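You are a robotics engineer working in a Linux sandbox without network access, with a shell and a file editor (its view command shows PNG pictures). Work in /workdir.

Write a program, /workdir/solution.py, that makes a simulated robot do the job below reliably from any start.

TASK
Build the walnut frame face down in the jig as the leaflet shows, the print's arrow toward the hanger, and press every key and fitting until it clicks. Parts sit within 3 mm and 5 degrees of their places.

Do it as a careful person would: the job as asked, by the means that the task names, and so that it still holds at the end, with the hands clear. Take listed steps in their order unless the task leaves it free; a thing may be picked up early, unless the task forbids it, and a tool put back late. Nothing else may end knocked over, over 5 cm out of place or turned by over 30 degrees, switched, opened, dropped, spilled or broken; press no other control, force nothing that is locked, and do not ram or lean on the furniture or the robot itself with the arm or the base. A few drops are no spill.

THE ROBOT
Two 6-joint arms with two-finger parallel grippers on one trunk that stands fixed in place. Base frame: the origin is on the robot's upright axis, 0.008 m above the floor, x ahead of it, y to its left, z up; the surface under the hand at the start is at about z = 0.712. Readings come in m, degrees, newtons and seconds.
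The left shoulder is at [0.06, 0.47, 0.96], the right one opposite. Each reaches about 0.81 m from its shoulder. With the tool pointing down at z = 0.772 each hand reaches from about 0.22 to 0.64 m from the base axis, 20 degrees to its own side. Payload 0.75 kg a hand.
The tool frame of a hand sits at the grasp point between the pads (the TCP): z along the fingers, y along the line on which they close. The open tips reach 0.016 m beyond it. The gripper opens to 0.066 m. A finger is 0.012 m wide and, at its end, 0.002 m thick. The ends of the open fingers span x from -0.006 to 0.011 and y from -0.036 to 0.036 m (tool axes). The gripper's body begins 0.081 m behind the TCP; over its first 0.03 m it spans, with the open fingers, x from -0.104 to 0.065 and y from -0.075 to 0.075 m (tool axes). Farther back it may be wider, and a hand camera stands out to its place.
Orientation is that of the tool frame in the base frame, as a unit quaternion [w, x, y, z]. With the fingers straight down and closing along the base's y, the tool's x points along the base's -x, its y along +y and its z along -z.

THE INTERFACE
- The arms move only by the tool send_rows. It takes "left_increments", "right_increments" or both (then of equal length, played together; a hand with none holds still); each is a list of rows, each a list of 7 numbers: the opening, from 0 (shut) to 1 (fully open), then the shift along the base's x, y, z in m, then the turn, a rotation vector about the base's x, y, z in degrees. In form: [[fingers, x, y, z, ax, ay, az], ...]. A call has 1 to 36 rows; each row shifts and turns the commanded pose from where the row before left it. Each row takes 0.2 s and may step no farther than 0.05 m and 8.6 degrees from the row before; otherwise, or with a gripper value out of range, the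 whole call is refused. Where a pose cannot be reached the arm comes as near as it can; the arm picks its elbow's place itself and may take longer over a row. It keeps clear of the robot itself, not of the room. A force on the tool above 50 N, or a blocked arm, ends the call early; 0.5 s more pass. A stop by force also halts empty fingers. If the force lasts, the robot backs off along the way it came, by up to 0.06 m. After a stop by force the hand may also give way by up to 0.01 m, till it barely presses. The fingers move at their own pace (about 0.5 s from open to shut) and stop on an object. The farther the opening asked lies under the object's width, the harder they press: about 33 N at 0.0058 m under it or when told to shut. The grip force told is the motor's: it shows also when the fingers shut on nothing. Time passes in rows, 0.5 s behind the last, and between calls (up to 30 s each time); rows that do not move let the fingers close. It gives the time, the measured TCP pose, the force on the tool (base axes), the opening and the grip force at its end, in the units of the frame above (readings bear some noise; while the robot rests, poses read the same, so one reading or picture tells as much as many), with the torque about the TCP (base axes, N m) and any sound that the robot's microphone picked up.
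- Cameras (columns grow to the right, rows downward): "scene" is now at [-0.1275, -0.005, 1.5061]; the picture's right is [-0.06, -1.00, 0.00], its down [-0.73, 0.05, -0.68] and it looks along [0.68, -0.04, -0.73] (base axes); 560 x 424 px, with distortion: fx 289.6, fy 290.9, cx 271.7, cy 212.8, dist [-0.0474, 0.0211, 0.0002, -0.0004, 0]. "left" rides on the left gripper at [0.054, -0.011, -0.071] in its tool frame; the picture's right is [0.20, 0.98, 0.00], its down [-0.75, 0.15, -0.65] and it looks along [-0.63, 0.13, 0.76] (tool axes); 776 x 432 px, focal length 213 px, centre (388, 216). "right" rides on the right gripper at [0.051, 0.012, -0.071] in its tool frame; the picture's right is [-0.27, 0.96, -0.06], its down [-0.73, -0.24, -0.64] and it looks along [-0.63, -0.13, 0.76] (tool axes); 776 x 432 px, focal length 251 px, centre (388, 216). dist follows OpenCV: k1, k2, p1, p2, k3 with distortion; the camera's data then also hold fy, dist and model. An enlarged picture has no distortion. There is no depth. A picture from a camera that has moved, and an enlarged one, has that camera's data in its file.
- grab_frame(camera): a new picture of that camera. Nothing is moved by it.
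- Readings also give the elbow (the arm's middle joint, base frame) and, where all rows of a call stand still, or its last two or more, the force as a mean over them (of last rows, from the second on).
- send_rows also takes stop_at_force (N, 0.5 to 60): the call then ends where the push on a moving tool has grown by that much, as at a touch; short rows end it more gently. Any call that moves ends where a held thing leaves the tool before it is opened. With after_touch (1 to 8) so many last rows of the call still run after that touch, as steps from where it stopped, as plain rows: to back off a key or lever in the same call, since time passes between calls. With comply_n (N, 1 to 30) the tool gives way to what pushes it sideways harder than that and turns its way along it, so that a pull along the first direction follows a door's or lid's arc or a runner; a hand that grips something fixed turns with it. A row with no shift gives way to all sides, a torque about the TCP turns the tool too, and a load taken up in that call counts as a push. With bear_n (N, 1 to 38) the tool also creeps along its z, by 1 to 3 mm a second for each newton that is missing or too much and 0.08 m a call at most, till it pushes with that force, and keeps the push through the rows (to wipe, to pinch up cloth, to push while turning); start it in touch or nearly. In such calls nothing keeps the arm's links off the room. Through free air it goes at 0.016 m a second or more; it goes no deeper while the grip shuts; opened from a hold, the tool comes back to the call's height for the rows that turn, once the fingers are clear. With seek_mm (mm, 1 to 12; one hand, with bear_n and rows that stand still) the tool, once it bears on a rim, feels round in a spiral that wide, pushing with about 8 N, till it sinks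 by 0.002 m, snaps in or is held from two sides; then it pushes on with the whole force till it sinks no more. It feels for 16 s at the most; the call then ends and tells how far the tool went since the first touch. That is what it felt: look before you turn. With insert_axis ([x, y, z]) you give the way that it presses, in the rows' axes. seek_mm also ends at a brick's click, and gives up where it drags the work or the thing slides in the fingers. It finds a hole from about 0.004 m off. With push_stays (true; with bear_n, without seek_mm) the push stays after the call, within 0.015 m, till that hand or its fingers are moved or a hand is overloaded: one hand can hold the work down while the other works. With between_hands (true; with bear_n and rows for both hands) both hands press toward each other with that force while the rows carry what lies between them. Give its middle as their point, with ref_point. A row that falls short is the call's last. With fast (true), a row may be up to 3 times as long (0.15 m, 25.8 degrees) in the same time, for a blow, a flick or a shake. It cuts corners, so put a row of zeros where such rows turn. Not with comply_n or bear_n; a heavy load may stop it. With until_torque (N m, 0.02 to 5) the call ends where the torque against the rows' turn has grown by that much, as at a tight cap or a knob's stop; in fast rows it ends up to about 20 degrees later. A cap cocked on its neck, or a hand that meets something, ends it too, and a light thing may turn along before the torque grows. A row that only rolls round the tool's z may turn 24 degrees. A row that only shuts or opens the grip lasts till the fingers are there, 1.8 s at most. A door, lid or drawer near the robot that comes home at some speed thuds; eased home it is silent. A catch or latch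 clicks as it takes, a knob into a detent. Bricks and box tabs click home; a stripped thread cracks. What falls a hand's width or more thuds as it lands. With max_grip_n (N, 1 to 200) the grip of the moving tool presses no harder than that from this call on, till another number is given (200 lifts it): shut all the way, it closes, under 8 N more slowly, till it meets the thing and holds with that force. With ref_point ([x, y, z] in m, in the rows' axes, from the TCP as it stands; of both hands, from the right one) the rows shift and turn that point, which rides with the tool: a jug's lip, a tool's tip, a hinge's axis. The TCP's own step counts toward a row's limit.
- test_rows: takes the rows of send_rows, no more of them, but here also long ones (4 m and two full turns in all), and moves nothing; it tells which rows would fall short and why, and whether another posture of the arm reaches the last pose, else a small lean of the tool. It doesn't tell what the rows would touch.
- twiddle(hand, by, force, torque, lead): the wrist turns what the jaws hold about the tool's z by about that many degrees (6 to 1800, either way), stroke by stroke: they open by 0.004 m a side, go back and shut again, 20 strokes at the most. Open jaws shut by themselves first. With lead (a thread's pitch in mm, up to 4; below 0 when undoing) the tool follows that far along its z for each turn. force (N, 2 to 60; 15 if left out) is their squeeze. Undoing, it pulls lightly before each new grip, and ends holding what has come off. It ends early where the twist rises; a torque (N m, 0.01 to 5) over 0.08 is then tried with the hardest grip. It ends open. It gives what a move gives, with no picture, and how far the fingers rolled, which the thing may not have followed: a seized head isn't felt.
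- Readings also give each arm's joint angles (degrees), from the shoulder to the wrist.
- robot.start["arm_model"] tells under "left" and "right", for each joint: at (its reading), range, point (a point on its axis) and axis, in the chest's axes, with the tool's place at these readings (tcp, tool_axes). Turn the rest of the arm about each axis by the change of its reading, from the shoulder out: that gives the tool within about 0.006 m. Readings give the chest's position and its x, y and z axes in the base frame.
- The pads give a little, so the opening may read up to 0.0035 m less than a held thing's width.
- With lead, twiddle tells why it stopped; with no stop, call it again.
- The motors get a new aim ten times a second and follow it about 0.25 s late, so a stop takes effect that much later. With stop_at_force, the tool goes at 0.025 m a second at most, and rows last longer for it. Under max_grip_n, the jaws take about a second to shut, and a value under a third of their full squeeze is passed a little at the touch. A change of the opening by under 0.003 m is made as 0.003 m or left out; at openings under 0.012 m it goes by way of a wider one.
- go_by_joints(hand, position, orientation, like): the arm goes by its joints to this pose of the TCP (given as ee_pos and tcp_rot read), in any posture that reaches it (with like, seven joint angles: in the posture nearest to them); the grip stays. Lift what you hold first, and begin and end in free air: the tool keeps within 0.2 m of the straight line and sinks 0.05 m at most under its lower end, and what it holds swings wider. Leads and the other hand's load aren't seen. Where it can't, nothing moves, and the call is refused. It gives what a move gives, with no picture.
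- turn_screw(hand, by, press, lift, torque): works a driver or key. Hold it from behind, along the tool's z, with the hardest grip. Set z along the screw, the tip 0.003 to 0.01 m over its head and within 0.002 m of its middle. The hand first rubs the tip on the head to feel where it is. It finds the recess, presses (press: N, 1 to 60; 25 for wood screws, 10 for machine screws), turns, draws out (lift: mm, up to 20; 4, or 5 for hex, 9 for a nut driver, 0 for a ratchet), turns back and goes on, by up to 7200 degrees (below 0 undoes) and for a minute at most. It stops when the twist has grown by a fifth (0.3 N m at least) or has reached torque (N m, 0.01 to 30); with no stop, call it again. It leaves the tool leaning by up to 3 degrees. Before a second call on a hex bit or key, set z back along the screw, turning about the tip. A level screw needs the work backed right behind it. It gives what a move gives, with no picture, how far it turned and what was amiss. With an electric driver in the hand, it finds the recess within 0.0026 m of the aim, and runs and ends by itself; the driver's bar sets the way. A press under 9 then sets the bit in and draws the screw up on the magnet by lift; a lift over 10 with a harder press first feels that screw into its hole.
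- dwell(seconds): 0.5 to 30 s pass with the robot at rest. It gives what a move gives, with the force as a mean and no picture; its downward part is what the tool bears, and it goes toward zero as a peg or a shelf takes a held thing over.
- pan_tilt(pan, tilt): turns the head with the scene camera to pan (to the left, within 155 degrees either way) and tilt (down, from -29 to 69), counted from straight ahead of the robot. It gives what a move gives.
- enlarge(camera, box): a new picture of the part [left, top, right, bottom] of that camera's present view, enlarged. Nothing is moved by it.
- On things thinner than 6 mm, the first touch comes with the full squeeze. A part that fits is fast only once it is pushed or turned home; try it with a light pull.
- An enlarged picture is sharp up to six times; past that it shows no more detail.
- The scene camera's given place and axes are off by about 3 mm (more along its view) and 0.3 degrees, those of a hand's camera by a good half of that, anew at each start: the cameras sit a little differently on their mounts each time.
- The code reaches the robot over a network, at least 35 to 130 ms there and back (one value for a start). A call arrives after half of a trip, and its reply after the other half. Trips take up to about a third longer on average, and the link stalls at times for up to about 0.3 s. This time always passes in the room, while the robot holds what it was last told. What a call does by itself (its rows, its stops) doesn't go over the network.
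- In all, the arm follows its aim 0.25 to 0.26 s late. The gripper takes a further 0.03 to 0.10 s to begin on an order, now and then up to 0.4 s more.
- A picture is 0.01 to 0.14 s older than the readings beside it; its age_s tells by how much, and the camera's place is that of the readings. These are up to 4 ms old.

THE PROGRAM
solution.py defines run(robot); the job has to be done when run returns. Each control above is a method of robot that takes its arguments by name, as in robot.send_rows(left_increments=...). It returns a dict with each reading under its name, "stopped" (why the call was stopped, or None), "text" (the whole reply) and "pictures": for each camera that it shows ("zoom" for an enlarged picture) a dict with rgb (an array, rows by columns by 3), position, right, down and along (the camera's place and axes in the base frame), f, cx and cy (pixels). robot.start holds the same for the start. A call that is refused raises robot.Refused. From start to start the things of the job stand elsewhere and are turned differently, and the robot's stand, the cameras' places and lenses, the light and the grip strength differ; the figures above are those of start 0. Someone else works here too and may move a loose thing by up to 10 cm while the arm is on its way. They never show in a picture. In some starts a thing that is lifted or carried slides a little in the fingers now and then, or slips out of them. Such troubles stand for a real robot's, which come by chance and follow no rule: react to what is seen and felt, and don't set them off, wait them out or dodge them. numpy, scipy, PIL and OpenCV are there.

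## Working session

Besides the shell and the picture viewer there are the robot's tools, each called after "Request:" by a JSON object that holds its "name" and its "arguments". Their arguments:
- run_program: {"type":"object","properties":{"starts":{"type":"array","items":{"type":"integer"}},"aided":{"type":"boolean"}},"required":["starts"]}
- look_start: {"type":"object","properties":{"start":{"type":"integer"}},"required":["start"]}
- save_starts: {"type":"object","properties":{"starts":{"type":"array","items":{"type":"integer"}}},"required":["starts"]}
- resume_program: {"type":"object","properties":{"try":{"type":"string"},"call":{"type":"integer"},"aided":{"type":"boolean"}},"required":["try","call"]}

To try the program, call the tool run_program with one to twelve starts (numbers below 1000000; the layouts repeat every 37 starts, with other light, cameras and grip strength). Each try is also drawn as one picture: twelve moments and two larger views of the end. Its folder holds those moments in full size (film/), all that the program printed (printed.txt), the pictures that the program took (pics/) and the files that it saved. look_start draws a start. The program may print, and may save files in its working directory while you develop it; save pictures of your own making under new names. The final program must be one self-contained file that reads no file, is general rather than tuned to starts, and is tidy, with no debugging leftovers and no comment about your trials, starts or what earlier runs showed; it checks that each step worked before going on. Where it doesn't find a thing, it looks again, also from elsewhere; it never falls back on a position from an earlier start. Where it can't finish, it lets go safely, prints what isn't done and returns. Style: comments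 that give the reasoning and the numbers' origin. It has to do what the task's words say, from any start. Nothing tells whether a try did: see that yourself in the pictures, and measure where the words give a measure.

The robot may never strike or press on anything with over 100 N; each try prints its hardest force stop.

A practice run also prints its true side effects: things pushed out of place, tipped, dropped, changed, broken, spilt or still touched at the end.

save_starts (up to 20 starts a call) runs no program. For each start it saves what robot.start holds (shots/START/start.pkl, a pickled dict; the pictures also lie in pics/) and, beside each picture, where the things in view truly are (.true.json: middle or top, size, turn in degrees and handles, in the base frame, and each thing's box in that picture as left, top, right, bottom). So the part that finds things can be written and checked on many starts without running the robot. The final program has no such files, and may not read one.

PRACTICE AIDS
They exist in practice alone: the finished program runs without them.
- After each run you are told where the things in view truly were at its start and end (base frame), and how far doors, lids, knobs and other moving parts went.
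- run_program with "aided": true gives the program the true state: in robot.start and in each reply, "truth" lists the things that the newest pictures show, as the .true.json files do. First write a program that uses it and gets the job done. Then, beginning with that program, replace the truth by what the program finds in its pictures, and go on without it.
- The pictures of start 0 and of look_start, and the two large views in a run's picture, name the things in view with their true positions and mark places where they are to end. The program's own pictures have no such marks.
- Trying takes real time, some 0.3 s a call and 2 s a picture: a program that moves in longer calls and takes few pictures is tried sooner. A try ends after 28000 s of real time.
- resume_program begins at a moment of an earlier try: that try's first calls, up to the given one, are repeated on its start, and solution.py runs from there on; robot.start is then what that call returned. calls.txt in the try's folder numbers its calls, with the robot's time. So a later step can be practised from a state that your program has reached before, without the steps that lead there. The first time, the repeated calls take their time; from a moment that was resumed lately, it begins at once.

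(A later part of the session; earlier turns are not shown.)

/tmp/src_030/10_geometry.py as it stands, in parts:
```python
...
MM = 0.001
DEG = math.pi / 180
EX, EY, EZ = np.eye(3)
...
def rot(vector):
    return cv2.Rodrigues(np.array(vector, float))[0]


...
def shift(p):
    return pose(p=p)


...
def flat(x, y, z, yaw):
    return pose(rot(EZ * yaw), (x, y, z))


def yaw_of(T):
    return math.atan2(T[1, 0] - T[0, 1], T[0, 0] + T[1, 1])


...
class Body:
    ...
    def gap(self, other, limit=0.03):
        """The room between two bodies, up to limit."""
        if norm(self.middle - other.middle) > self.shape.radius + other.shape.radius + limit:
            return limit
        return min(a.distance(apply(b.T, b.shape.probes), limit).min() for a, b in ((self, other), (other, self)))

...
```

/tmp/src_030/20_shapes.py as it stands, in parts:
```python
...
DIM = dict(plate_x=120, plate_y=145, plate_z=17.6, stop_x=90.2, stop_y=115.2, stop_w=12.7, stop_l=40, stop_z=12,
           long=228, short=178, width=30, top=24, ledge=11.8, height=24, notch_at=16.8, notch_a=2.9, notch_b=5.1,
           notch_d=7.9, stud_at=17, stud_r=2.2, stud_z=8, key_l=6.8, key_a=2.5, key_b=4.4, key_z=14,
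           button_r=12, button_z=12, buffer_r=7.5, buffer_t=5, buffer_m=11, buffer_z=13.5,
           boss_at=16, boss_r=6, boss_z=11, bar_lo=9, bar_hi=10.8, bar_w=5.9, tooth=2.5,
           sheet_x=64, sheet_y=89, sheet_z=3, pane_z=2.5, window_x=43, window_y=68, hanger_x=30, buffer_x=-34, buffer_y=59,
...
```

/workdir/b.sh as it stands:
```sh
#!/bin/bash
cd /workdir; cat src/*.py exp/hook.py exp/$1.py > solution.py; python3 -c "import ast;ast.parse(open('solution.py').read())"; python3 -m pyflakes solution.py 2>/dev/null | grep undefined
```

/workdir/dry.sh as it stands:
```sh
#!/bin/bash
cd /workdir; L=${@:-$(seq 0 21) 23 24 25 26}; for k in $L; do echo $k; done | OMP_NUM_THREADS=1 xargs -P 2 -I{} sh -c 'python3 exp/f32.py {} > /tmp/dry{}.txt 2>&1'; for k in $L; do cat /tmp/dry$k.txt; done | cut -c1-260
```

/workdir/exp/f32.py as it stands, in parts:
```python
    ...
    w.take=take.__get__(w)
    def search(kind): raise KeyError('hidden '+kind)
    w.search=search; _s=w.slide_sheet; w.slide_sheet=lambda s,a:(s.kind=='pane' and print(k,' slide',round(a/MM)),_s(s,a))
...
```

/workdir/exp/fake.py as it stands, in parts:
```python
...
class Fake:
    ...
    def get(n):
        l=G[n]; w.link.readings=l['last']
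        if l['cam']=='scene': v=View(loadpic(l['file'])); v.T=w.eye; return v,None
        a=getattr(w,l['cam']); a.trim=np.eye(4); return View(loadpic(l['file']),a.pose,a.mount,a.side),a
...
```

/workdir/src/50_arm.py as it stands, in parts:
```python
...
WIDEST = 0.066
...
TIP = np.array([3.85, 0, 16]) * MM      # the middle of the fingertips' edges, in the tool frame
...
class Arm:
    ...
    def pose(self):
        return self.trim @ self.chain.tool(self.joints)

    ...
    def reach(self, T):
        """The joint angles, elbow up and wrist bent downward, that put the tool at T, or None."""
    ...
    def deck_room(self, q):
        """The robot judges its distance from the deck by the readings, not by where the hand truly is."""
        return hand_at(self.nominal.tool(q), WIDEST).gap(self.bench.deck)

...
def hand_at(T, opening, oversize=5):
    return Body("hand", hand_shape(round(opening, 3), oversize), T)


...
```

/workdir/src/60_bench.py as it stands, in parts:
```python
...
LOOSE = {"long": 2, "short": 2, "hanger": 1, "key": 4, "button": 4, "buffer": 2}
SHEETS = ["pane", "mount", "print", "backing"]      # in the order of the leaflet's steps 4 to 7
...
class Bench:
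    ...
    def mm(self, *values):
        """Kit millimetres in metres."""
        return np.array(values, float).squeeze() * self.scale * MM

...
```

```bash
cd /workdir && ./rep <<'EOF'
@@@ 75
        cost += grasp.cost + 2 * bool(twist) + (twist / 14) ** 2 + 3 * bool(sway) + (self.T[2, 1] / (10 * DEG)) ** 2
        # The fingers must point downward, and neither may pass over the part.
        possible = stretch < 0.598 and grasp.width * abs(sway) * DEG < 6 * MM and (self.T[2, 2] < -0.5 or part.kind in SHEETS)
===
        cost, possible = cost + grasp.cost + 2 * bool(twist) + (twist / 14) ** 2 + 3 * bool(sway), stretch < 0.598
        if part.kind in LOOSE:      # the fingers must point downward, and neither may pass over the part
            cost += (self.T[2, 1] / (10 * DEG)) ** 2
            possible = possible and self.T[2, 2] < -0.5 and grasp.width * abs(self.T[2, 1]) < 6 * MM + 0.01 * (not sway)
@@@ 80
        def tip_at(x, z, point=TIP, steeper=17):
            return lip @ pose(rot(EY * steeper * DEG) @ start[:3, :3], (x * MM, start[1, 3], z * MM)) @ shift(-point)
===
        def tip_at(x, z, point=TIP, least=17):
            """With the tool steeper than it was by at least so many degrees, and by more where the deck is in the way."""
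            for steeper in range(least, 60, 3):
                T = lip @ pose(rot(EY * steeper * DEG) @ start[:3, :3], (x * MM, start[1, 3], z * MM)) @ shift(-point)
                q = arm.reach(T)
                if q is None or arm.deck_room(q) > 3 * MM:
                    break
            return T
@@@ exp/sim.py
                s.c[a]=c;
===
                if hand_at(T,WIDEST,0.5).gap(s.w.bench.deck)<0: s.r['text']='out of reach'; print('DECK',(T[:3,3]*1e3).round()); continue
                s.c[a]=c;
@@@ exp/f32.py
    w.bench.deck=Bench().deck
===
    w.bench.deck=Bench().deck
    for b in w.bench.bodies: b.T=shift(EX*float(os.environ.get('DX',0))*MM)@b.T
@@@ exp/f32.py
    w.search=search;
===
    w.search=search; w.link.seat,w.link.clicked=None,[];
EOF
sed -i 's/def search(kind): raise/def search(kind,fallen=0): raise/' exp/f32.py
time ./dry.sh 20 21 23 17 18 13 14 25; DX=-15 ./dry.sh 20 23
```

```text
20  hard key [ 341. -376.] (90, 19, 0, 8.5) span+6 cost 10 cramp 6
20 calls 645 rows 3521 takes 18 64s
21 calls 634 rows 3534 takes 17 28s
23 calls 613 rows 3088 takes 16 28s
17  slide -49
17 calls 648 rows 3340 takes 16 45s
18  hard key [ 564. -103.] (0, 0, 0, 8.5) span+4 cost 9 cramp 1
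18 calls 602 rows 2988 takes 15 23s
13  slide -46
13  hard key [608. -86.] (0, 34, 0, 8.5) span+4 cost 11 cramp 1
13 calls 650 rows 3343 takes 16 26s
14 calls 665 rows 3832 takes 20 34s
25 calls 627 rows 3356 takes 17 27s
20  hard key [ 326. -376.] (90, 19, 0, 8.5) span+6 cost 10 cramp 6
20 setting the buttons on [ 0.46 -0.07] [ 175. -405.] 80_job: 327, in insert 80_job: 240, in fetch 80_job: 232, in plan_leg dev.Trouble: no hand can bring the button to its place
20 calls 610 rows 3386 takes 17 63s
23 calls 614 rows 3063 takes 16 29s
real	2m21.386s
user	4m35.866s
sys	0m1.484s
```

```bash
cd /workdir && ./rep <<'EOF'
@@@ 75
grasp.width * abs(self.T[2, 1]) < 6 * MM + 0.01 * (not sway)
===
grasp.width * abs(sway) * DEG < 6 * MM
@@@ 80
        bench, half = self.bench, self.bench.mm(DIM["sheet_x"])
        slope =
===
        if sheet in self.mounted:       # an earlier try has left it on the frame, and bedding it does the rest
            return
        bench, half = self.bench, self.bench.mm(DIM["sheet_x"])
        slope =
@@@ 80
        sheet.T = seat @ flat(0, 0, 0, yaw_of(sloping))
===
        sheet.T = seat @ flat(0, 0, 0, yaw_of(sloping))
        self.mounted.append(sheet)
@@@ 80
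tip_at(-12, 20)])
        self.mounted.append(sheet)
===
tip_at(-12, 20)])
EOF
./b.sh e15
```

```text
(no output)
```

Request:
{"name": "run_program", "arguments": {"starts": [57,38,56,59,60,58,55,61,52,49,43,46], "aided": true}}

```text
start 57: the program ran to its end; ended at 1900 s after 906 calls; force stops 0; side effects: mitre print is still touched; picture: runs/032_start57/film.png
truly, at the start (base frame, m): long moulding middle [0.466, 0.27, 0.733], turned 5.0 degrees; short moulding middle [0.463, 0.15, 0.733], turned -173.0 degrees; long moulding middle [0.433, 0.202, 0.733], turned 5.0 degrees; short moulding middle [0.409, 0.362, 0.733], turned -139.0 degrees; acrylic pane middle [0.373, -0.353, 0.788], turned -96.0 degrees; window mount middle [0.413, -0.357, 0.788], turned -96.0 degrees; red pickup print middle [0.452, -0.362, 0.788], turned -96.0 degrees; studded backing board middle [0.488, -0.365, 0.788], turned -96.0 degrees; dovetail key middle [0.249, -0.383, 0.724], turned -17.0 degrees; retaining button middle [0.233, -0.341, 0.723], turned -9.0 degrees; retaining button middle [0.246, -0.471, 0.723], turned -31.0 degrees; dovetail key middle [0.345, -0.371, 0.724], turned 41.0 degrees; retaining button middle [0.317, -0.306, 0.723], turned 100.0 degrees; sawtooth hanger middle [0.258, -0.021, 0.723], turned -28.0 degrees; wall buffer middle [0.265, 0.352, 0.724], turned -159.0 degrees; wall buffer middle [0.248, -0.293, 0.724], turned -75.0 degrees
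truly, at the end (base frame, m): long moulding middle [0.479, -0.063, 0.751], turned 84.0 degrees; short moulding middle [0.416, 0.042, 0.751], turned 174.0 degrees; long moulding middle [0.333, -0.047, 0.751], turned -96.0 degrees; short moulding middle [0.396, -0.153, 0.751], turned -6.0 degrees; acrylic pane middle [0.407, -0.054, 0.748], turned -96.0 degrees; window mount middle [0.319, -0.049, 0.764], turned -74.0 degrees; red pickup print middle [0.404, -0.054, 0.758], turned 84.0 degrees; studded backing board middle [0.488, -0.365, 0.788], turned -96.0 degrees; dovetail key middle [0.471, -0.163, 0.752], turned -8.0 degrees; retaining button middle [0.233, -0.341, 0.723], turned -9.0 degrees; retaining button middle [0.246, -0.471, 0.723], turned -31.0 degrees; dovetail key middle [0.492, 0.037, 0.752], turned -96.0 degrees; retaining button middle [0.317, -0.306, 0.723], turned 100.0 degrees; sawtooth hanger middle [0.258, -0.021, 0.723], turned -28.0 degrees; wall buffer middle [0.265, 0.352, 0.724], turned -159.0 degrees; wall buffer middle [0.248, -0.293, 0.724], turned -75.0 degrees
<run_path>.Trouble: the print stands 8 mm proud

start 38: the program ran to its end; ended at 1295 s after 813 calls; force stops 0; side effects: none; picture: runs/032_start38/film.png
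truly, at the start (base frame, m): long moulding middle [0.472, 0.298, 0.738], turned -177.0 degrees; short moulding middle [0.422, 0.165, 0.738], turned -177.0 degrees; long moulding middle [0.456, 0.228, 0.738], turned 2.0 degrees; short moulding middle [0.418, 0.375, 0.738], turned 175.0 degrees; acrylic pane middle [0.527, -0.335, 0.793], turned -86.0 degrees; window mount middle [0.566, -0.332, 0.793], turned -86.0 degrees; red pickup print middle [0.605, -0.329, 0.793], turned -86.0 degrees; studded backing board middle [0.641, -0.326, 0.793], turned -86.0 degrees; dovetail key middle [0.325, -0.132, 0.729], turned -165.0 degrees; retaining button middle [0.496, -0.356, 0.728], turned 33.0 degrees; dovetail key middle [0.339, -0.373, 0.729], turned -15.0 degrees; retaining button middle [0.301, -0.222, 0.728], turned 140.0 degrees; dovetail key middle [0.331, 0.088, 0.729], turned -74.0 degrees; retaining button middle [0.335, -0.01, 0.728], turned 87.0 degrees; retaining button middle [0.569, -0.206, 0.728], turned 74.0 degrees; sawtooth hanger middle [0.371, -0.047, 0.728], turned 148.0 degrees
truly, at the end (base frame, m): long moulding middle [0.579, -0.03, 0.756], turned 94.0 degrees; short moulding middle [0.499, 0.061, 0.756], turned -176.0 degrees; long moulding middle [0.434, -0.041, 0.756], turned -86.0 degrees; short moulding middle [0.513, -0.132, 0.756], turned 4.0 degrees; window mount middle [0.505, -0.036, 0.756], turned -86.0 degrees; red pickup print middle [0.506, -0.036, 0.759], turned 94.0 degrees; studded backing board middle [0.505, -0.036, 0.765], turned -86.0 degrees; dovetail key middle [0.424, 0.059, 0.757], turned 8.0 degrees; retaining button middle [0.513, -0.13, 0.77], turned 68.0 degrees; dovetail key middle [0.588, -0.129, 0.757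], turned -176.0 degrees; retaining button middle [0.436, -0.041, 0.77], turned -22.0 degrees; dovetail key middle [0.574, 0.07, 0.757], turned -85.0 degrees; retaining button middle [0.499, 0.059, 0.77], turned 118.0 degrees; dovetail key middle [0.438, -0.14, 0.757], turned 95.0 degrees; retaining button middle [0.577, -0.03, 0.77], turned 95.0 degrees; sawtooth hanger middle [0.534, -0.034, 0.769], turned -86.0 degrees

start 56: the program ran to its end; ended at 232 s after 133 calls; force stops 0; side effects: none; picture: runs/032_start56/film.png
truly, at the start (base frame, m): long moulding middle [0.639, 0.403, 0.728], turned -164.0 degrees; short moulding middle [0.534, 0.321, 0.728], turned -7.0 degrees; long moulding middle [0.566, 0.254, 0.728], turned -179.0 degrees; short moulding middle [0.482, 0.183, 0.728], turned 180.0 degrees; acrylic pane middle [0.559, -0.313, 0.784], turned -87.0 degrees; window mount middle [0.599, -0.311, 0.784], turned -87.0 degrees; red pickup print middle [0.639, -0.309, 0.784], turned -87.0 degrees; studded backing board middle [0.676, -0.307, 0.785], turned -87.0 degrees; dovetail key middle [0.389, -0.068, 0.719], turned 118.0 degrees; retaining button middle [0.366, -0.206, 0.718], turned -155.0 degrees; dovetail key middle [0.362, -0.006, 0.719], turned 79.0 degrees; retaining button middle [0.36, 0.089, 0.718], turned 43.0 degrees; dovetail key middle [0.376, -0.256, 0.719], turned -171.0 degrees; retaining button middle [0.357, -0.095, 0.718], turned 118.0 degrees; dovetail key middle [0.342, 0.361, 0.719], turned 154.0 degrees; retaining button middle [0.475, -0.238, 0.718], turned -41.0 degrees
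truly, at the end (base frame, m): long moulding middle [0.608, -0.01, 0.746], turned 87.0 degrees; short moulding middle [0.534, 0.321, 0.728], turned -7.0 degrees; long moulding middle [0.566, 0.254, 0.728], turned -179.0 degrees; short moulding middle [0.482, 0.183, 0.728], turned 180.0 degrees; acrylic pane middle [0.559, -0.313, 0.784], turned -87.0 degrees; window mount middle [0.599, -0.311, 0.784], turned -87.0 degrees; red pickup print middle [0.639, -0.309, 0.784], turned -87.0 degrees; studded backing board middle [0.676, -0.307, 0.785], turned -87.0 degrees; retaining button middle [0.366, -0.206, 0.718], turned -155.0 degrees; retaining button middle [0.36, 0.089, 0.718], turned 43.0 degrees; dovetail key middle [0.376, -0.256, 0.719], turned -171.0 degrees; retaining button middle [0.357, -0.095, 0.718], turned 118.0 degrees; retaining button middle [0.475, -0.238, 0.718], turned -41.0 degrees; sawtooth hanger middle [0.398, -0.347, 0.718], turned -38.0 degrees; wall buffer middle [0.375, 0.318, 0.719], turned 34.0 degrees; wall buffer middle [0.469, -0.414, 0.719], turned -6.0 degrees
<run_path>.Trouble: no hand can bring the long to its place

start 59: the program ran to its end; ended at 863 s after 557 calls; force stops 0; side effects: none; picture: runs/032_start59/film.png
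truly, at the start (base frame, m): long moulding middle [0.426, 0.305, 0.74], turned 0.0 degrees; short moulding middle [0.353, 0.361, 0.74], turned 8.0 degrees; long moulding middle [0.587, 0.376, 0.74], turned -153.0 degrees; short moulding middle [0.339, 0.545, 0.74], turned 63.0 degrees; acrylic pane middle [0.459, -0.172, 0.793], turned -84.0 degrees; window mount middle [0.496, -0.168, 0.793], turned -84.0 degrees; red pickup print middle [0.534, -0.164, 0.793], turned -84.0 degrees; studded backing board middle [0.568, -0.16, 0.793], turned -84.0 degrees; retaining button middle [0.341, -0.17, 0.731], turned -51.0 degrees; retaining button middle [0.261, 0.096, 0.731], turned 150.0 degrees; dovetail key middle [0.446, 0.563, 0.732], turned -149.0 degrees; retaining button middle [0.514, -0.034, 0.731], turned -38.0 degrees; sawtooth hanger middle [0.479, 0.504, 0.73], turned 30.0 degrees; wall buffer middle [0.408, -0.231, 0.731], turned -30.0 degrees; wall buffer middle [0.314, -0.288, 0.731], turned -135.0 degrees; corner sample middle [0.431, -0.598, 0.733], turned -82.0 degrees
truly, at the end (base frame, m): long moulding middle [0.358, 0.119, 0.757], turned -84.0 degrees; short moulding middle [0.417, 0.219, 0.757], turned -174.0 degrees; long moulding middle [0.495, 0.134, 0.757], turned 96.0 degrees; short moulding middle [0.436, 0.034, 0.757], turned 6.0 degrees; red pickup print middle [0.427, 0.126, 0.76], turned 96.0 degrees; studded backing board middle [0.427, 0.125, 0.765], turned -84.0 degrees; dovetail key middle [0.365, 0.024, 0.758], turned -84.0 degrees; retaining button middle [0.341, -0.17, 0.731], turned -51.0 degrees; retaining button middle [0.261, 0.096, 0.731], turned 150.0 degrees; retaining button middle [0.508, -0.031, 0.731], turned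 -42.0 degrees; sawtooth hanger middle [0.479, 0.504, 0.73], turned 30.0 degrees; wall buffer middle [0.314, -0.288, 0.731], turned -135.0 degrees; label middle [0.327, 0.709, 0.8], turned -84.0 degrees; corner sample middle [0.345, -0.578, 0.733], turned -140.0 degrees; label feeder middle [0.37, 0.714, 0.763], turned -84.0 degrees; corner sample middle [0.431, -0.598, 0.733], turned -82.0 degrees
<run_path>.Trouble: no hand can bring the button to its place

start 60: the program ran to its end; ended at 1153 s after 707 calls; force stops 0; side effects: none; picture: runs/032_start60/film.png
truly, at the start (base frame, m): long moulding middle [0.425, 0.234, 0.743], turned -5.0 degrees; short moulding middle [0.477, 0.304, 0.743], turned 175.0 degrees; long moulding middle [0.415, 0.516, 0.743], turned 177.0 degrees; short moulding middle [0.387, 0.401, 0.743], turned -180.0 degrees; acrylic pane middle [0.393, -0.242, 0.798], turned -96.0 degrees; window mount middle [0.432, -0.246, 0.798], turned -96.0 degrees; red pickup print middle [0.471, -0.25, 0.798], turned -96.0 degrees; studded backing board middle [0.507, -0.254, 0.799], turned -96.0 degrees; dovetail key middle [0.284, -0.288, 0.734], turned -98.0 degrees; retaining button middle [0.329, -0.358, 0.734], turned -74.0 degrees; dovetail key middle [0.329, -0.165, 0.734], turned 42.0 degrees; retaining button middle [0.258, 0.325, 0.734], turned 131.0 degrees; dovetail key middle [0.24, -0.333, 0.734], turned -146.0 degrees; retaining button middle [0.297, -0.136, 0.734], turned -157.0 degrees; dovetail key middle [0.269, 0.04, 0.734], turned 132.0 degrees; sawtooth hanger middle [0.272, 0.087, 0.733], turned -102.0 degrees
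truly, at the end (base frame, m): long moulding middle [0.354, 0.065, 0.761], turned -96.0 degrees; short moulding middle [0.437, 0.154, 0.761], turned 174.0 degrees; long moulding middle [0.5, 0.049, 0.761], turned 84.0 degrees; short moulding middle [0.416, -0.041, 0.761], turned -6.0 degrees; acrylic pane middle [0.427, 0.057, 0.758], turned -97.0 degrees; red pickup print middle [0.427, 0.058, 0.764], turned 84.0 degrees; studded backing board middle [0.426, 0.058, 0.77], turned -96.0 degrees; dovetail key middle [0.34, -0.034, 0.762], turned 84.0 degrees; retaining button middle [0.417, -0.039, 0.775], turned -2.0 degrees; dovetail key middle [0.513, 0.148, 0.762], turned -95.0 degrees; retaining button middle [0.437, 0.152, 0.775], turned -54.0 degrees; dovetail key middle [0.491, -0.052, 0.762], turned -6.0 degrees; retaining button middle [0.498, 0.049, 0.775], turned -132.0 degrees; dovetail key middle [0.362, 0.165, 0.762], turned -10.0 degrees; retaining button middle [0.356, 0.065, 0.775], turned -64.0 degrees; sawtooth hanger middle [0.455, 0.055, 0.774], turned -96.0 degrees

start 58: the program ran to its end; ended at 1124 s after 707 calls; force stops 0; side effects: none; picture: runs/032_start58/film.png
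truly, at the start (base frame, m): long moulding middle [0.366, 0.172, 0.739], turned 15.0 degrees; short moulding middle [0.428, 0.247, 0.739], turned 174.0 degrees; long moulding middle [0.612, 0.296, 0.739], turned -15.0 degrees; short moulding middle [0.26, 0.397, 0.739], turned -90.0 degrees; acrylic pane middle [0.43, -0.33, 0.793], turned -89.0 degrees; window mount middle [0.469, -0.33, 0.793], turned -89.0 degrees; red pickup print middle [0.508, -0.329, 0.793], turned -89.0 degrees; studded backing board middle [0.544, -0.329, 0.793], turned -89.0 degrees; dovetail key middle [0.243, -0.205, 0.73], turned 55.0 degrees; retaining button middle [0.336, -0.463, 0.729], turned 45.0 degrees; dovetail key middle [0.263, 0.088, 0.73], turned 125.0 degrees; retaining button middle [0.333, 0.319, 0.729], turned -49.0 degrees; dovetail key middle [0.274, -0.053, 0.73], turned -106.0 degrees; retaining button middle [0.37, -0.399, 0.729], turned -93.0 degrees; dovetail key middle [0.276, -0.353, 0.73], turned 127.0 degrees; sawtooth hanger middle [0.368, -0.235, 0.728], turned 89.0 degrees
truly, at the end (base frame, m): long moulding middle [0.354, -0.031, 0.756], turned -89.0 degrees; short moulding middle [0.425, 0.066, 0.756], turned -179.0 degrees; long moulding middle [0.498, -0.029, 0.756], turned 91.0 degrees; short moulding middle [0.427, -0.126, 0.756], turned 1.0 degrees; studded backing board middle [0.426, -0.03, 0.765], turned -89.0 degrees; retaining button middle [0.427, -0.124, 0.77], turned 44.0 degrees; dovetail key middle [0.5, 0.07, 0.757], turned -87.0 degrees; retaining button middle [0.425, 0.064, 0.77], turned 133.0 degrees; retaining button middle [0.356, -0.031, 0.77], turned 178.0 degrees; retaining button middle [0.496, -0.029, 0.77], turned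 161.0 degrees; sawtooth hanger middle [0.368, -0.235, 0.728], turned 89.0 degrees; label middle [0.381, 0.559, 0.798], turned -89.0 degrees; label feeder middle [0.424, 0.56, 0.761], turned -89.0 degrees; mailer right inner wall middle [0.331, 0.687, 0.725], turned to -0.0 degrees (shut 90.0, open 0.0); corner sample middle [0.286, -0.732, 0.731], turned -64.0 degrees; mailer right wall top middle [0.331, 0.718, 0.725], turned to -0.0 degrees (shut 90.0, open 0.0)
truly, parts that move: mailer right inner wall turns from 90 (shut) to 0 (open) degrees: -0 at the start, -0 to -0 on the way, -0 at the end; mailer right wall top turns from 90 (shut) to 0 (open) degrees: -0 at the start, -0 to -0 on the way, -0 at the end
<run_path>.Trouble: no hand can bring the buffer to its place

start 55: the program ran to its end; ended at 1214 s after 769 calls; force stops 0; side effects: none; picture: runs/032_start55/film.png
truly, at the start (base frame, m): long moulding middle [0.419, 0.237, 0.728], turned 12.0 degrees; short moulding middle [0.443, 0.37, 0.728], turned -4.0 degrees; long moulding middle [0.449, 0.292, 0.728], turned 12.0 degrees; short moulding middle [0.497, 0.469, 0.728], turned 26.0 degrees; acrylic pane middle [0.422, -0.249, 0.783], turned -91.0 degrees; window mount middle [0.461, -0.249, 0.783], turned -91.0 degrees; red pickup print middle [0.5, -0.25, 0.783], turned -91.0 degrees; studded backing board middle [0.536, -0.25, 0.783], turned -91.0 degrees; retaining button middle [0.378, -0.114, 0.719], turned 11.0 degrees; retaining button middle [0.273, 0.088, 0.719], turned 16.0 degrees; retaining button middle [0.271, 0.516, 0.719], turned -44.0 degrees; retaining button middle [0.386, 0.466, 0.719], turned 163.0 degrees; sawtooth hanger middle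 [0.289, -0.345, 0.718], turned 153.0 degrees; wall buffer middle [0.271, 0.294, 0.719], turned 43.0 degrees; wall buffer middle [0.39, -0.225, 0.719], turned 148.0 degrees; walnut frame leaflet middle [0.669, 0.161, 0.845], turned -94.0 degrees
truly, at the end (base frame, m): long moulding middle [0.354, 0.052, 0.746], turned -91.0 degrees; short moulding middle [0.428, 0.148, 0.746], turned 179.0 degrees; long moulding middle [0.499, 0.05, 0.746], turned 89.0 degrees; short moulding middle [0.425, -0.046, 0.746], turned -1.0 degrees; studded backing board middle [0.426, 0.05, 0.755], turned -91.0 degrees; dovetail key middle [0.5, -0.05, 0.747], turned -179.0 degrees; retaining button middle [0.425, -0.044, 0.76], turned -155.0 degrees; dovetail key middle [0.353, 0.152, 0.747], turned 180.0 degrees; retaining button middle [0.497, 0.05, 0.76], turned 179.0 degrees; dovetail key middle [0.35, -0.047, 0.747], turned -90.0 degrees; retaining button middle [0.428, 0.146, 0.76], turned 135.0 degrees; dovetail key middle [0.503, 0.149, 0.747], turned 89.0 degrees; retaining button middle [0.356, 0.052, 0.76], turned 73.0 degrees; sawtooth hanger middle [0.456, 0.05, 0.759], turned -91.0 degrees; wall buffer middle [0.394, 0.109, 0.76], turned -49.0 degrees; wall buffer middle [0.392, -0.008, 0.76], turned -1.0 degrees

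start 61: the program ran to its end; ended at 1977 s after 907 calls; force stops 0; side effects: mitre back is still touched; picture: runs/032_start61/film.png
truly, at the start (base frame, m): long moulding middle [0.54, 0.278, 0.738], turned -2.0 degrees; short moulding middle [0.532, 0.208, 0.738], turned -8.0 degrees; long moulding middle [0.501, 0.114, 0.738], turned 0.0 degrees; short moulding middle [0.586, 0.37, 0.738], turned -149.0 degrees; acrylic pane middle [0.522, -0.361, 0.795], turned -91.0 degrees; window mount middle [0.562, -0.362, 0.795], turned -91.0 degrees; red pickup print middle [0.603, -0.363, 0.795], turned -91.0 degrees; studded backing board middle [0.641, -0.363, 0.795], turned -91.0 degrees; dovetail key middle [0.67, -0.243, 0.729], turned 59.0 degrees; retaining button middle [0.433, -0.254, 0.728], turned 131.0 degrees; dovetail key middle [0.407, -0.284, 0.729], turned 85.0 degrees; retaining button middle [0.382, -0.398, 0.728], turned 111.0 degrees; dovetail key middle [0.347, 0.214, 0.729], turned 58.0 degrees; retaining button middle [0.355, -0.148, 0.728], turned 90.0 degrees; dovetail key middle [0.327, -0.205, 0.729], turned -117.0 degrees; retaining button middle [0.617, -0.238, 0.728], turned 63.0 degrees
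truly, at the end (base frame, m): long moulding middle [0.606, -0.062, 0.756], turned 89.0 degrees; short moulding middle [0.533, 0.04, 0.756], turned 179.0 degrees; long moulding middle [0.456, -0.059, 0.756], turned -91.0 degrees; short moulding middle [0.529, -0.161, 0.756], turned -1.0 degrees; acrylic pane middle [0.531, -0.061, 0.754], turned -91.0 degrees; window mount middle [0.467, -0.038, 0.767], turned -88.0 degrees; red pickup print middle [0.528, -0.057, 0.768], turned 77.0 degrees; studded backing board middle [0.535, -0.061, 0.774], turned -104.0 degrees; retaining button middle [0.433, -0.254, 0.728], turned 131.0 degrees; dovetail key middle [0.607, -0.166, 0.757], turned -179.0 degrees; retaining button middle [0.382, -0.398, 0.728], turned 111.0 degrees; retaining button middle [0.355, -0.148, 0.728], turned 90.0 degrees; dovetail key middle [0.611, 0.041, 0.758], turned -93.0 degrees; retaining button middle [0.617, -0.238, 0.728], turned 63.0 degrees; sawtooth hanger middle [0.366, 0.053, 0.727], turned -8.0 degrees; wall buffer middle [0.435, 0.41, 0.729], turned -119.0 degrees
<run_path>.Trouble: the backing stands 9 mm proud

start 52: the program ran to its end; ended at 1382 s after 847 calls; force stops 0; side effects: none; picture: runs/032_start52/film.png
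truly, at the start (base frame, m): long moulding middle [0.48, 0.404, 0.736], turned -30.0 degrees; short moulding middle [0.455, 0.242, 0.736], turned 167.0 degrees; long moulding middle [0.468, 0.308, 0.736], turned 171.0 degrees; short moulding middle [0.49, 0.162, 0.736], turned -3.0 degrees; acrylic pane middle [0.442, -0.312, 0.795], turned -94.0 degrees; window mount middle [0.485, -0.315, 0.795], turned -94.0 degrees; red pickup print middle [0.527, -0.319, 0.795], turned -94.0 degrees; studded backing board middle [0.566, -0.322, 0.795], turned -94.0 degrees; dovetail key middle [0.376, -0.39, 0.726], turned 16.0 degrees; retaining button middle [0.274, -0.181, 0.725], turned -171.0 degrees; dovetail key middle [0.33, -0.165, 0.726], turned 116.0 degrees; retaining button middle [0.318, 0.037, 0.725], turned -17.0 degrees; dovetail key middle [0.72, 0.278, 0.726], turned 47.0 degrees; retaining button middle [0.337, -0.22, 0.725], turned 51.0 degrees; dovetail key middle [0.281, -0.105, 0.726], turned -89.0 degrees; retaining button middle [0.27, -0.244, 0.725], turned -151.0 degrees
truly, at the end (base frame, m): long moulding middle [0.549, -0.02, 0.755], turned 86.0 degrees; short moulding middle [0.462, -0.118, 0.755], turned -4.0 degrees; long moulding middle [0.392, -0.008, 0.755], turned -94.0 degrees; short moulding middle [0.478, 0.091, 0.755], turned 175.0 degrees; studded backing board middle [0.472, -0.013, 0.764], turned -94.0 degrees; dovetail key middle [0.543, -0.128, 0.756], turned -5.0 degrees; retaining button middle [0.394, -0.008, 0.77], turned 35.0 degrees; dovetail key middle [0.381, -0.115, 0.756], turned 87.0 degrees; retaining button middle [0.478, 0.089, 0.77], turned 69.0 degrees; dovetail key middle [0.397, 0.101, 0.756], turned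 175.0 degrees; retaining button middle [0.547, -0.02, 0.77], turned -102.0 degrees; dovetail key middle [0.56, 0.088, 0.756], turned 84.0 degrees; retaining button middle [0.462, -0.116, 0.77], turned 25.0 degrees; sawtooth hanger middle [0.503, -0.016, 0.769], turned -95.0 degrees; wall buffer middle [0.44, 0.053, 0.77], turned -120.0 degrees; wall buffer middle [0.431, -0.074, 0.77], turned -64.0 degrees

start 49: the program ran to its end; ended at 1276 s after 774 calls; force stops 0; side effects: none; picture: runs/032_start49/film.png
truly, at the start (base frame, m): long moulding middle [0.432, 0.052, 0.733], turned -5.0 degrees; short moulding middle [0.548, 0.183, 0.733], turned -9.0 degrees; long moulding middle [0.527, 0.115, 0.733], turned 175.0 degrees; short moulding middle [0.608, 0.351, 0.733], turned 161.0 degrees; acrylic pane middle [0.421, -0.405, 0.785], turned -97.0 degrees; window mount middle [0.458, -0.41, 0.785], turned -97.0 degrees; red pickup print middle [0.495, -0.414, 0.785], turned -97.0 degrees; studded backing board middle [0.529, -0.418, 0.785], turned -97.0 degrees; dovetail key middle [0.256, -0.132, 0.724], turned -5.0 degrees; retaining button middle [0.297, -0.482, 0.723], turned 127.0 degrees; dovetail key middle [0.297, 0.053, 0.724], turned -140.0 degrees; retaining button middle [0.26, -0.419, 0.723], turned -151.0 degrees; dovetail key middle [0.296, -0.326, 0.724], turned -2.0 degrees; retaining button middle [0.355, -0.245, 0.723], turned -162.0 degrees; retaining button middle [0.352, 0.327, 0.723], turned 27.0 degrees; sawtooth hanger middle [0.347, -0.346, 0.723], turned 116.0 degrees
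truly, at the end (base frame, m): long moulding middle [0.386, -0.098, 0.749], turned -97.0 degrees; short moulding middle [0.466, -0.014, 0.749], turned 173.0 degrees; long moulding middle [0.524, -0.115, 0.749], turned 83.0 degrees; short moulding middle [0.444, -0.199, 0.749], turned -7.0 degrees; studded backing board middle [0.454, -0.107, 0.758], turned -97.0 degrees; dovetail key middle [0.538, -0.021, 0.751], turned -97.0 degrees; retaining button middle [0.444, -0.198, 0.763], turned 121.0 degrees; dovetail key middle [0.394, -0.003, 0.751], turned 174.0 degrees; retaining button middle [0.522, -0.115, 0.763], turned 31.0 degrees; dovetail key middle [0.372, -0.193, 0.751], turned -100.0 degrees; retaining button middle [0.388, -0.099, 0.763], turned -157.0 degrees; dovetail key middle [0.515, -0.211, 0.751], turned -8.0 degrees; retaining button middle [0.466, -0.016, 0.763], turned 144.0 degrees; sawtooth hanger middle [0.482, -0.11, 0.762], turned -97.0 degrees; wall buffer middle [0.43, -0.047, 0.763], turned -10.0 degrees; wall buffer middle [0.416, -0.159, 0.763], turned -63.0 degrees

start 43: the program ran to its end; ended at 913 s after 518 calls; force stops 0; side effects: mitre back was dropped, not set down; picture: runs/032_start43/film.png
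truly, at the start (base frame, m): long moulding middle [0.531, 0.219, 0.746], turned 1.0 degrees; short moulding middle [0.5, 0.273, 0.746], turned 6.0 degrees; long moulding middle [0.518, 0.326, 0.746], turned 3.0 degrees; short moulding middle [0.557, 0.4, 0.746], turned 5.0 degrees; acrylic pane middle [0.563, -0.292, 0.805], turned -85.0 degrees; window mount middle [0.605, -0.288, 0.805], turned -85.0 degrees; red pickup print middle [0.647, -0.284, 0.805], turned -85.0 degrees; studded backing board middle [0.686, -0.281, 0.805], turned -85.0 degrees; dovetail key middle [0.387, -0.031, 0.737], turned -24.0 degrees; retaining button middle [0.551, 0.459, 0.735], turned 14.0 degrees; dovetail key middle [0.351, 0.037, 0.737], turned -1.0 degrees; retaining button middle [0.358, 0.191, 0.735], turned 79.0 degrees; dovetail key middle [0.509, -0.37, 0.737], turned -177.0 degrees; retaining button middle [0.503, -0.182, 0.735], turned -66.0 degrees; dovetail key middle [0.457, -0.404, 0.737], turned 53.0 degrees; retaining button middle [0.405, -0.226, 0.735], turned 67.0 degrees
truly, at the end (base frame, m): long moulding middle [0.462, 0.001, 0.765], turned -85.0 degrees; short moulding middle [0.531, 0.112, 0.765], turned -175.0 degrees; long moulding middle [0.619, 0.015, 0.765], turned 95.0 degrees; short moulding middle [0.55, -0.097, 0.765], turned 5.0 degrees; acrylic pane middle [0.541, 0.008, 0.762], turned -85.0 degrees; red pickup print middle [0.542, 0.009, 0.768], turned 95.0 degrees; studded backing board middle [0.696, -0.298, 0.755], turned -101.0 degrees; retaining button middle [0.551, 0.459, 0.735], turned 14.0 degrees; dovetail key middle [0.612, 0.122, 0.766], turned 98.0 degrees; retaining button middle [0.358, 0.191, 0.735], turned 79.0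 degrees; dovetail key middle [0.632, -0.093, 0.766], turned -174.0 degrees; retaining button middle [0.503, -0.182, 0.735], turned -66.0 degrees; retaining button middle [0.405, -0.226, 0.735], turned 67.0 degrees; sawtooth hanger middle [0.464, -0.234, 0.735], turned -79.0 degrees; wall buffer middle [0.409, -0.36, 0.736], turned 59.0 degrees; wall buffer middle [0.425, -0.313, 0.736], turned -122.0 degrees
<run_path>.Trouble: the fingers closed to 0.0 mm on the backing

start 46: the program ran to its end; ended at 2081 s after 1297 calls; force stops 1, the hardest at 50 N; side effects: none; picture: runs/032_start46/film.png
truly, at the start (base frame, m): long moulding middle [0.494, 0.093, 0.729], turned 166.0 degrees; short moulding middle [0.402, 0.264, 0.729], turned -5.0 degrees; long moulding middle [0.505, 0.183, 0.729], turned -14.0 degrees; short moulding middle [0.535, 0.369, 0.729], turned 28.0 degrees; acrylic pane middle [0.567, -0.383, 0.781], turned -83.0 degrees; window mount middle [0.604, -0.378, 0.781], turned -83.0 degrees; red pickup print middle [0.642, -0.374, 0.781], turned -83.0 degrees; studded backing board middle [0.676, -0.369, 0.781], turned -83.0 degrees; dovetail key middle [0.346, -0.126, 0.72], turned -41.0 degrees; retaining button middle [0.476, -0.242, 0.719], turned -77.0 degrees; dovetail key middle [0.323, 0.044, 0.72], turned 150.0 degrees; retaining button middle [0.31, 0.096, 0.719], turned -120.0 degrees; dovetail key middle [0.588, -0.247, 0.72], turned 48.0 degrees; retaining button middle [0.516, -0.489, 0.719], turned 1.0 degrees; dovetail key middle [0.442, -0.473, 0.72], turned -111.0 degrees; retaining button middle [0.509, -0.297, 0.719], turned -103.0 degrees
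truly, at the end (base frame, m): long moulding middle [0.46, -0.093, 0.745], turned -83.0 degrees; short moulding middle [0.518, 0.008, 0.745], turned -173.0 degrees; long moulding middle [0.599, -0.076, 0.745], turned 97.0 degrees; short moulding middle [0.541, -0.177, 0.745], turned 7.0 degrees; red pickup print middle [0.529, -0.084, 0.748], turned 97.0 degrees; studded backing board middle [0.53, -0.084, 0.754], turned -83.0 degrees; dovetail key middle [0.446, 0.002, 0.746], turned 6.0 degrees; retaining button middle [0.597, -0.076, 0.759], turned -133.0 degrees; dovetail key middle [0.59, 0.019, 0.746], turned 97.0 degrees; retaining button middle [0.518, 0.006, 0.759], turned -8.0 degrees; dovetail key middle [0.613, -0.171, 0.746], turned -174.0 degrees; retaining button middle [0.54, -0.176, 0.759], turned 149.0 degrees; dovetail key middle [0.469, -0.189, 0.746], turned 97.0 degrees; retaining button middle [0.462, -0.093, 0.759], turned 88.0 degrees; sawtooth hanger middle [0.558, -0.081, 0.758], turned -83.0 degrees; wall buffer middle [0.505, -0.144, 0.759], turned -15.0 degrees
truly, parts that move: mailer right front ear turns from 90 (shut) to 0 (open) degrees: -0 at the start, -0 to -0 on the way, -0 at the end; mailer right inner wall turns from 90 (shut) to 0 (open) degrees: -0 at the start, -0 to -0 on the way, -0 at the end
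```

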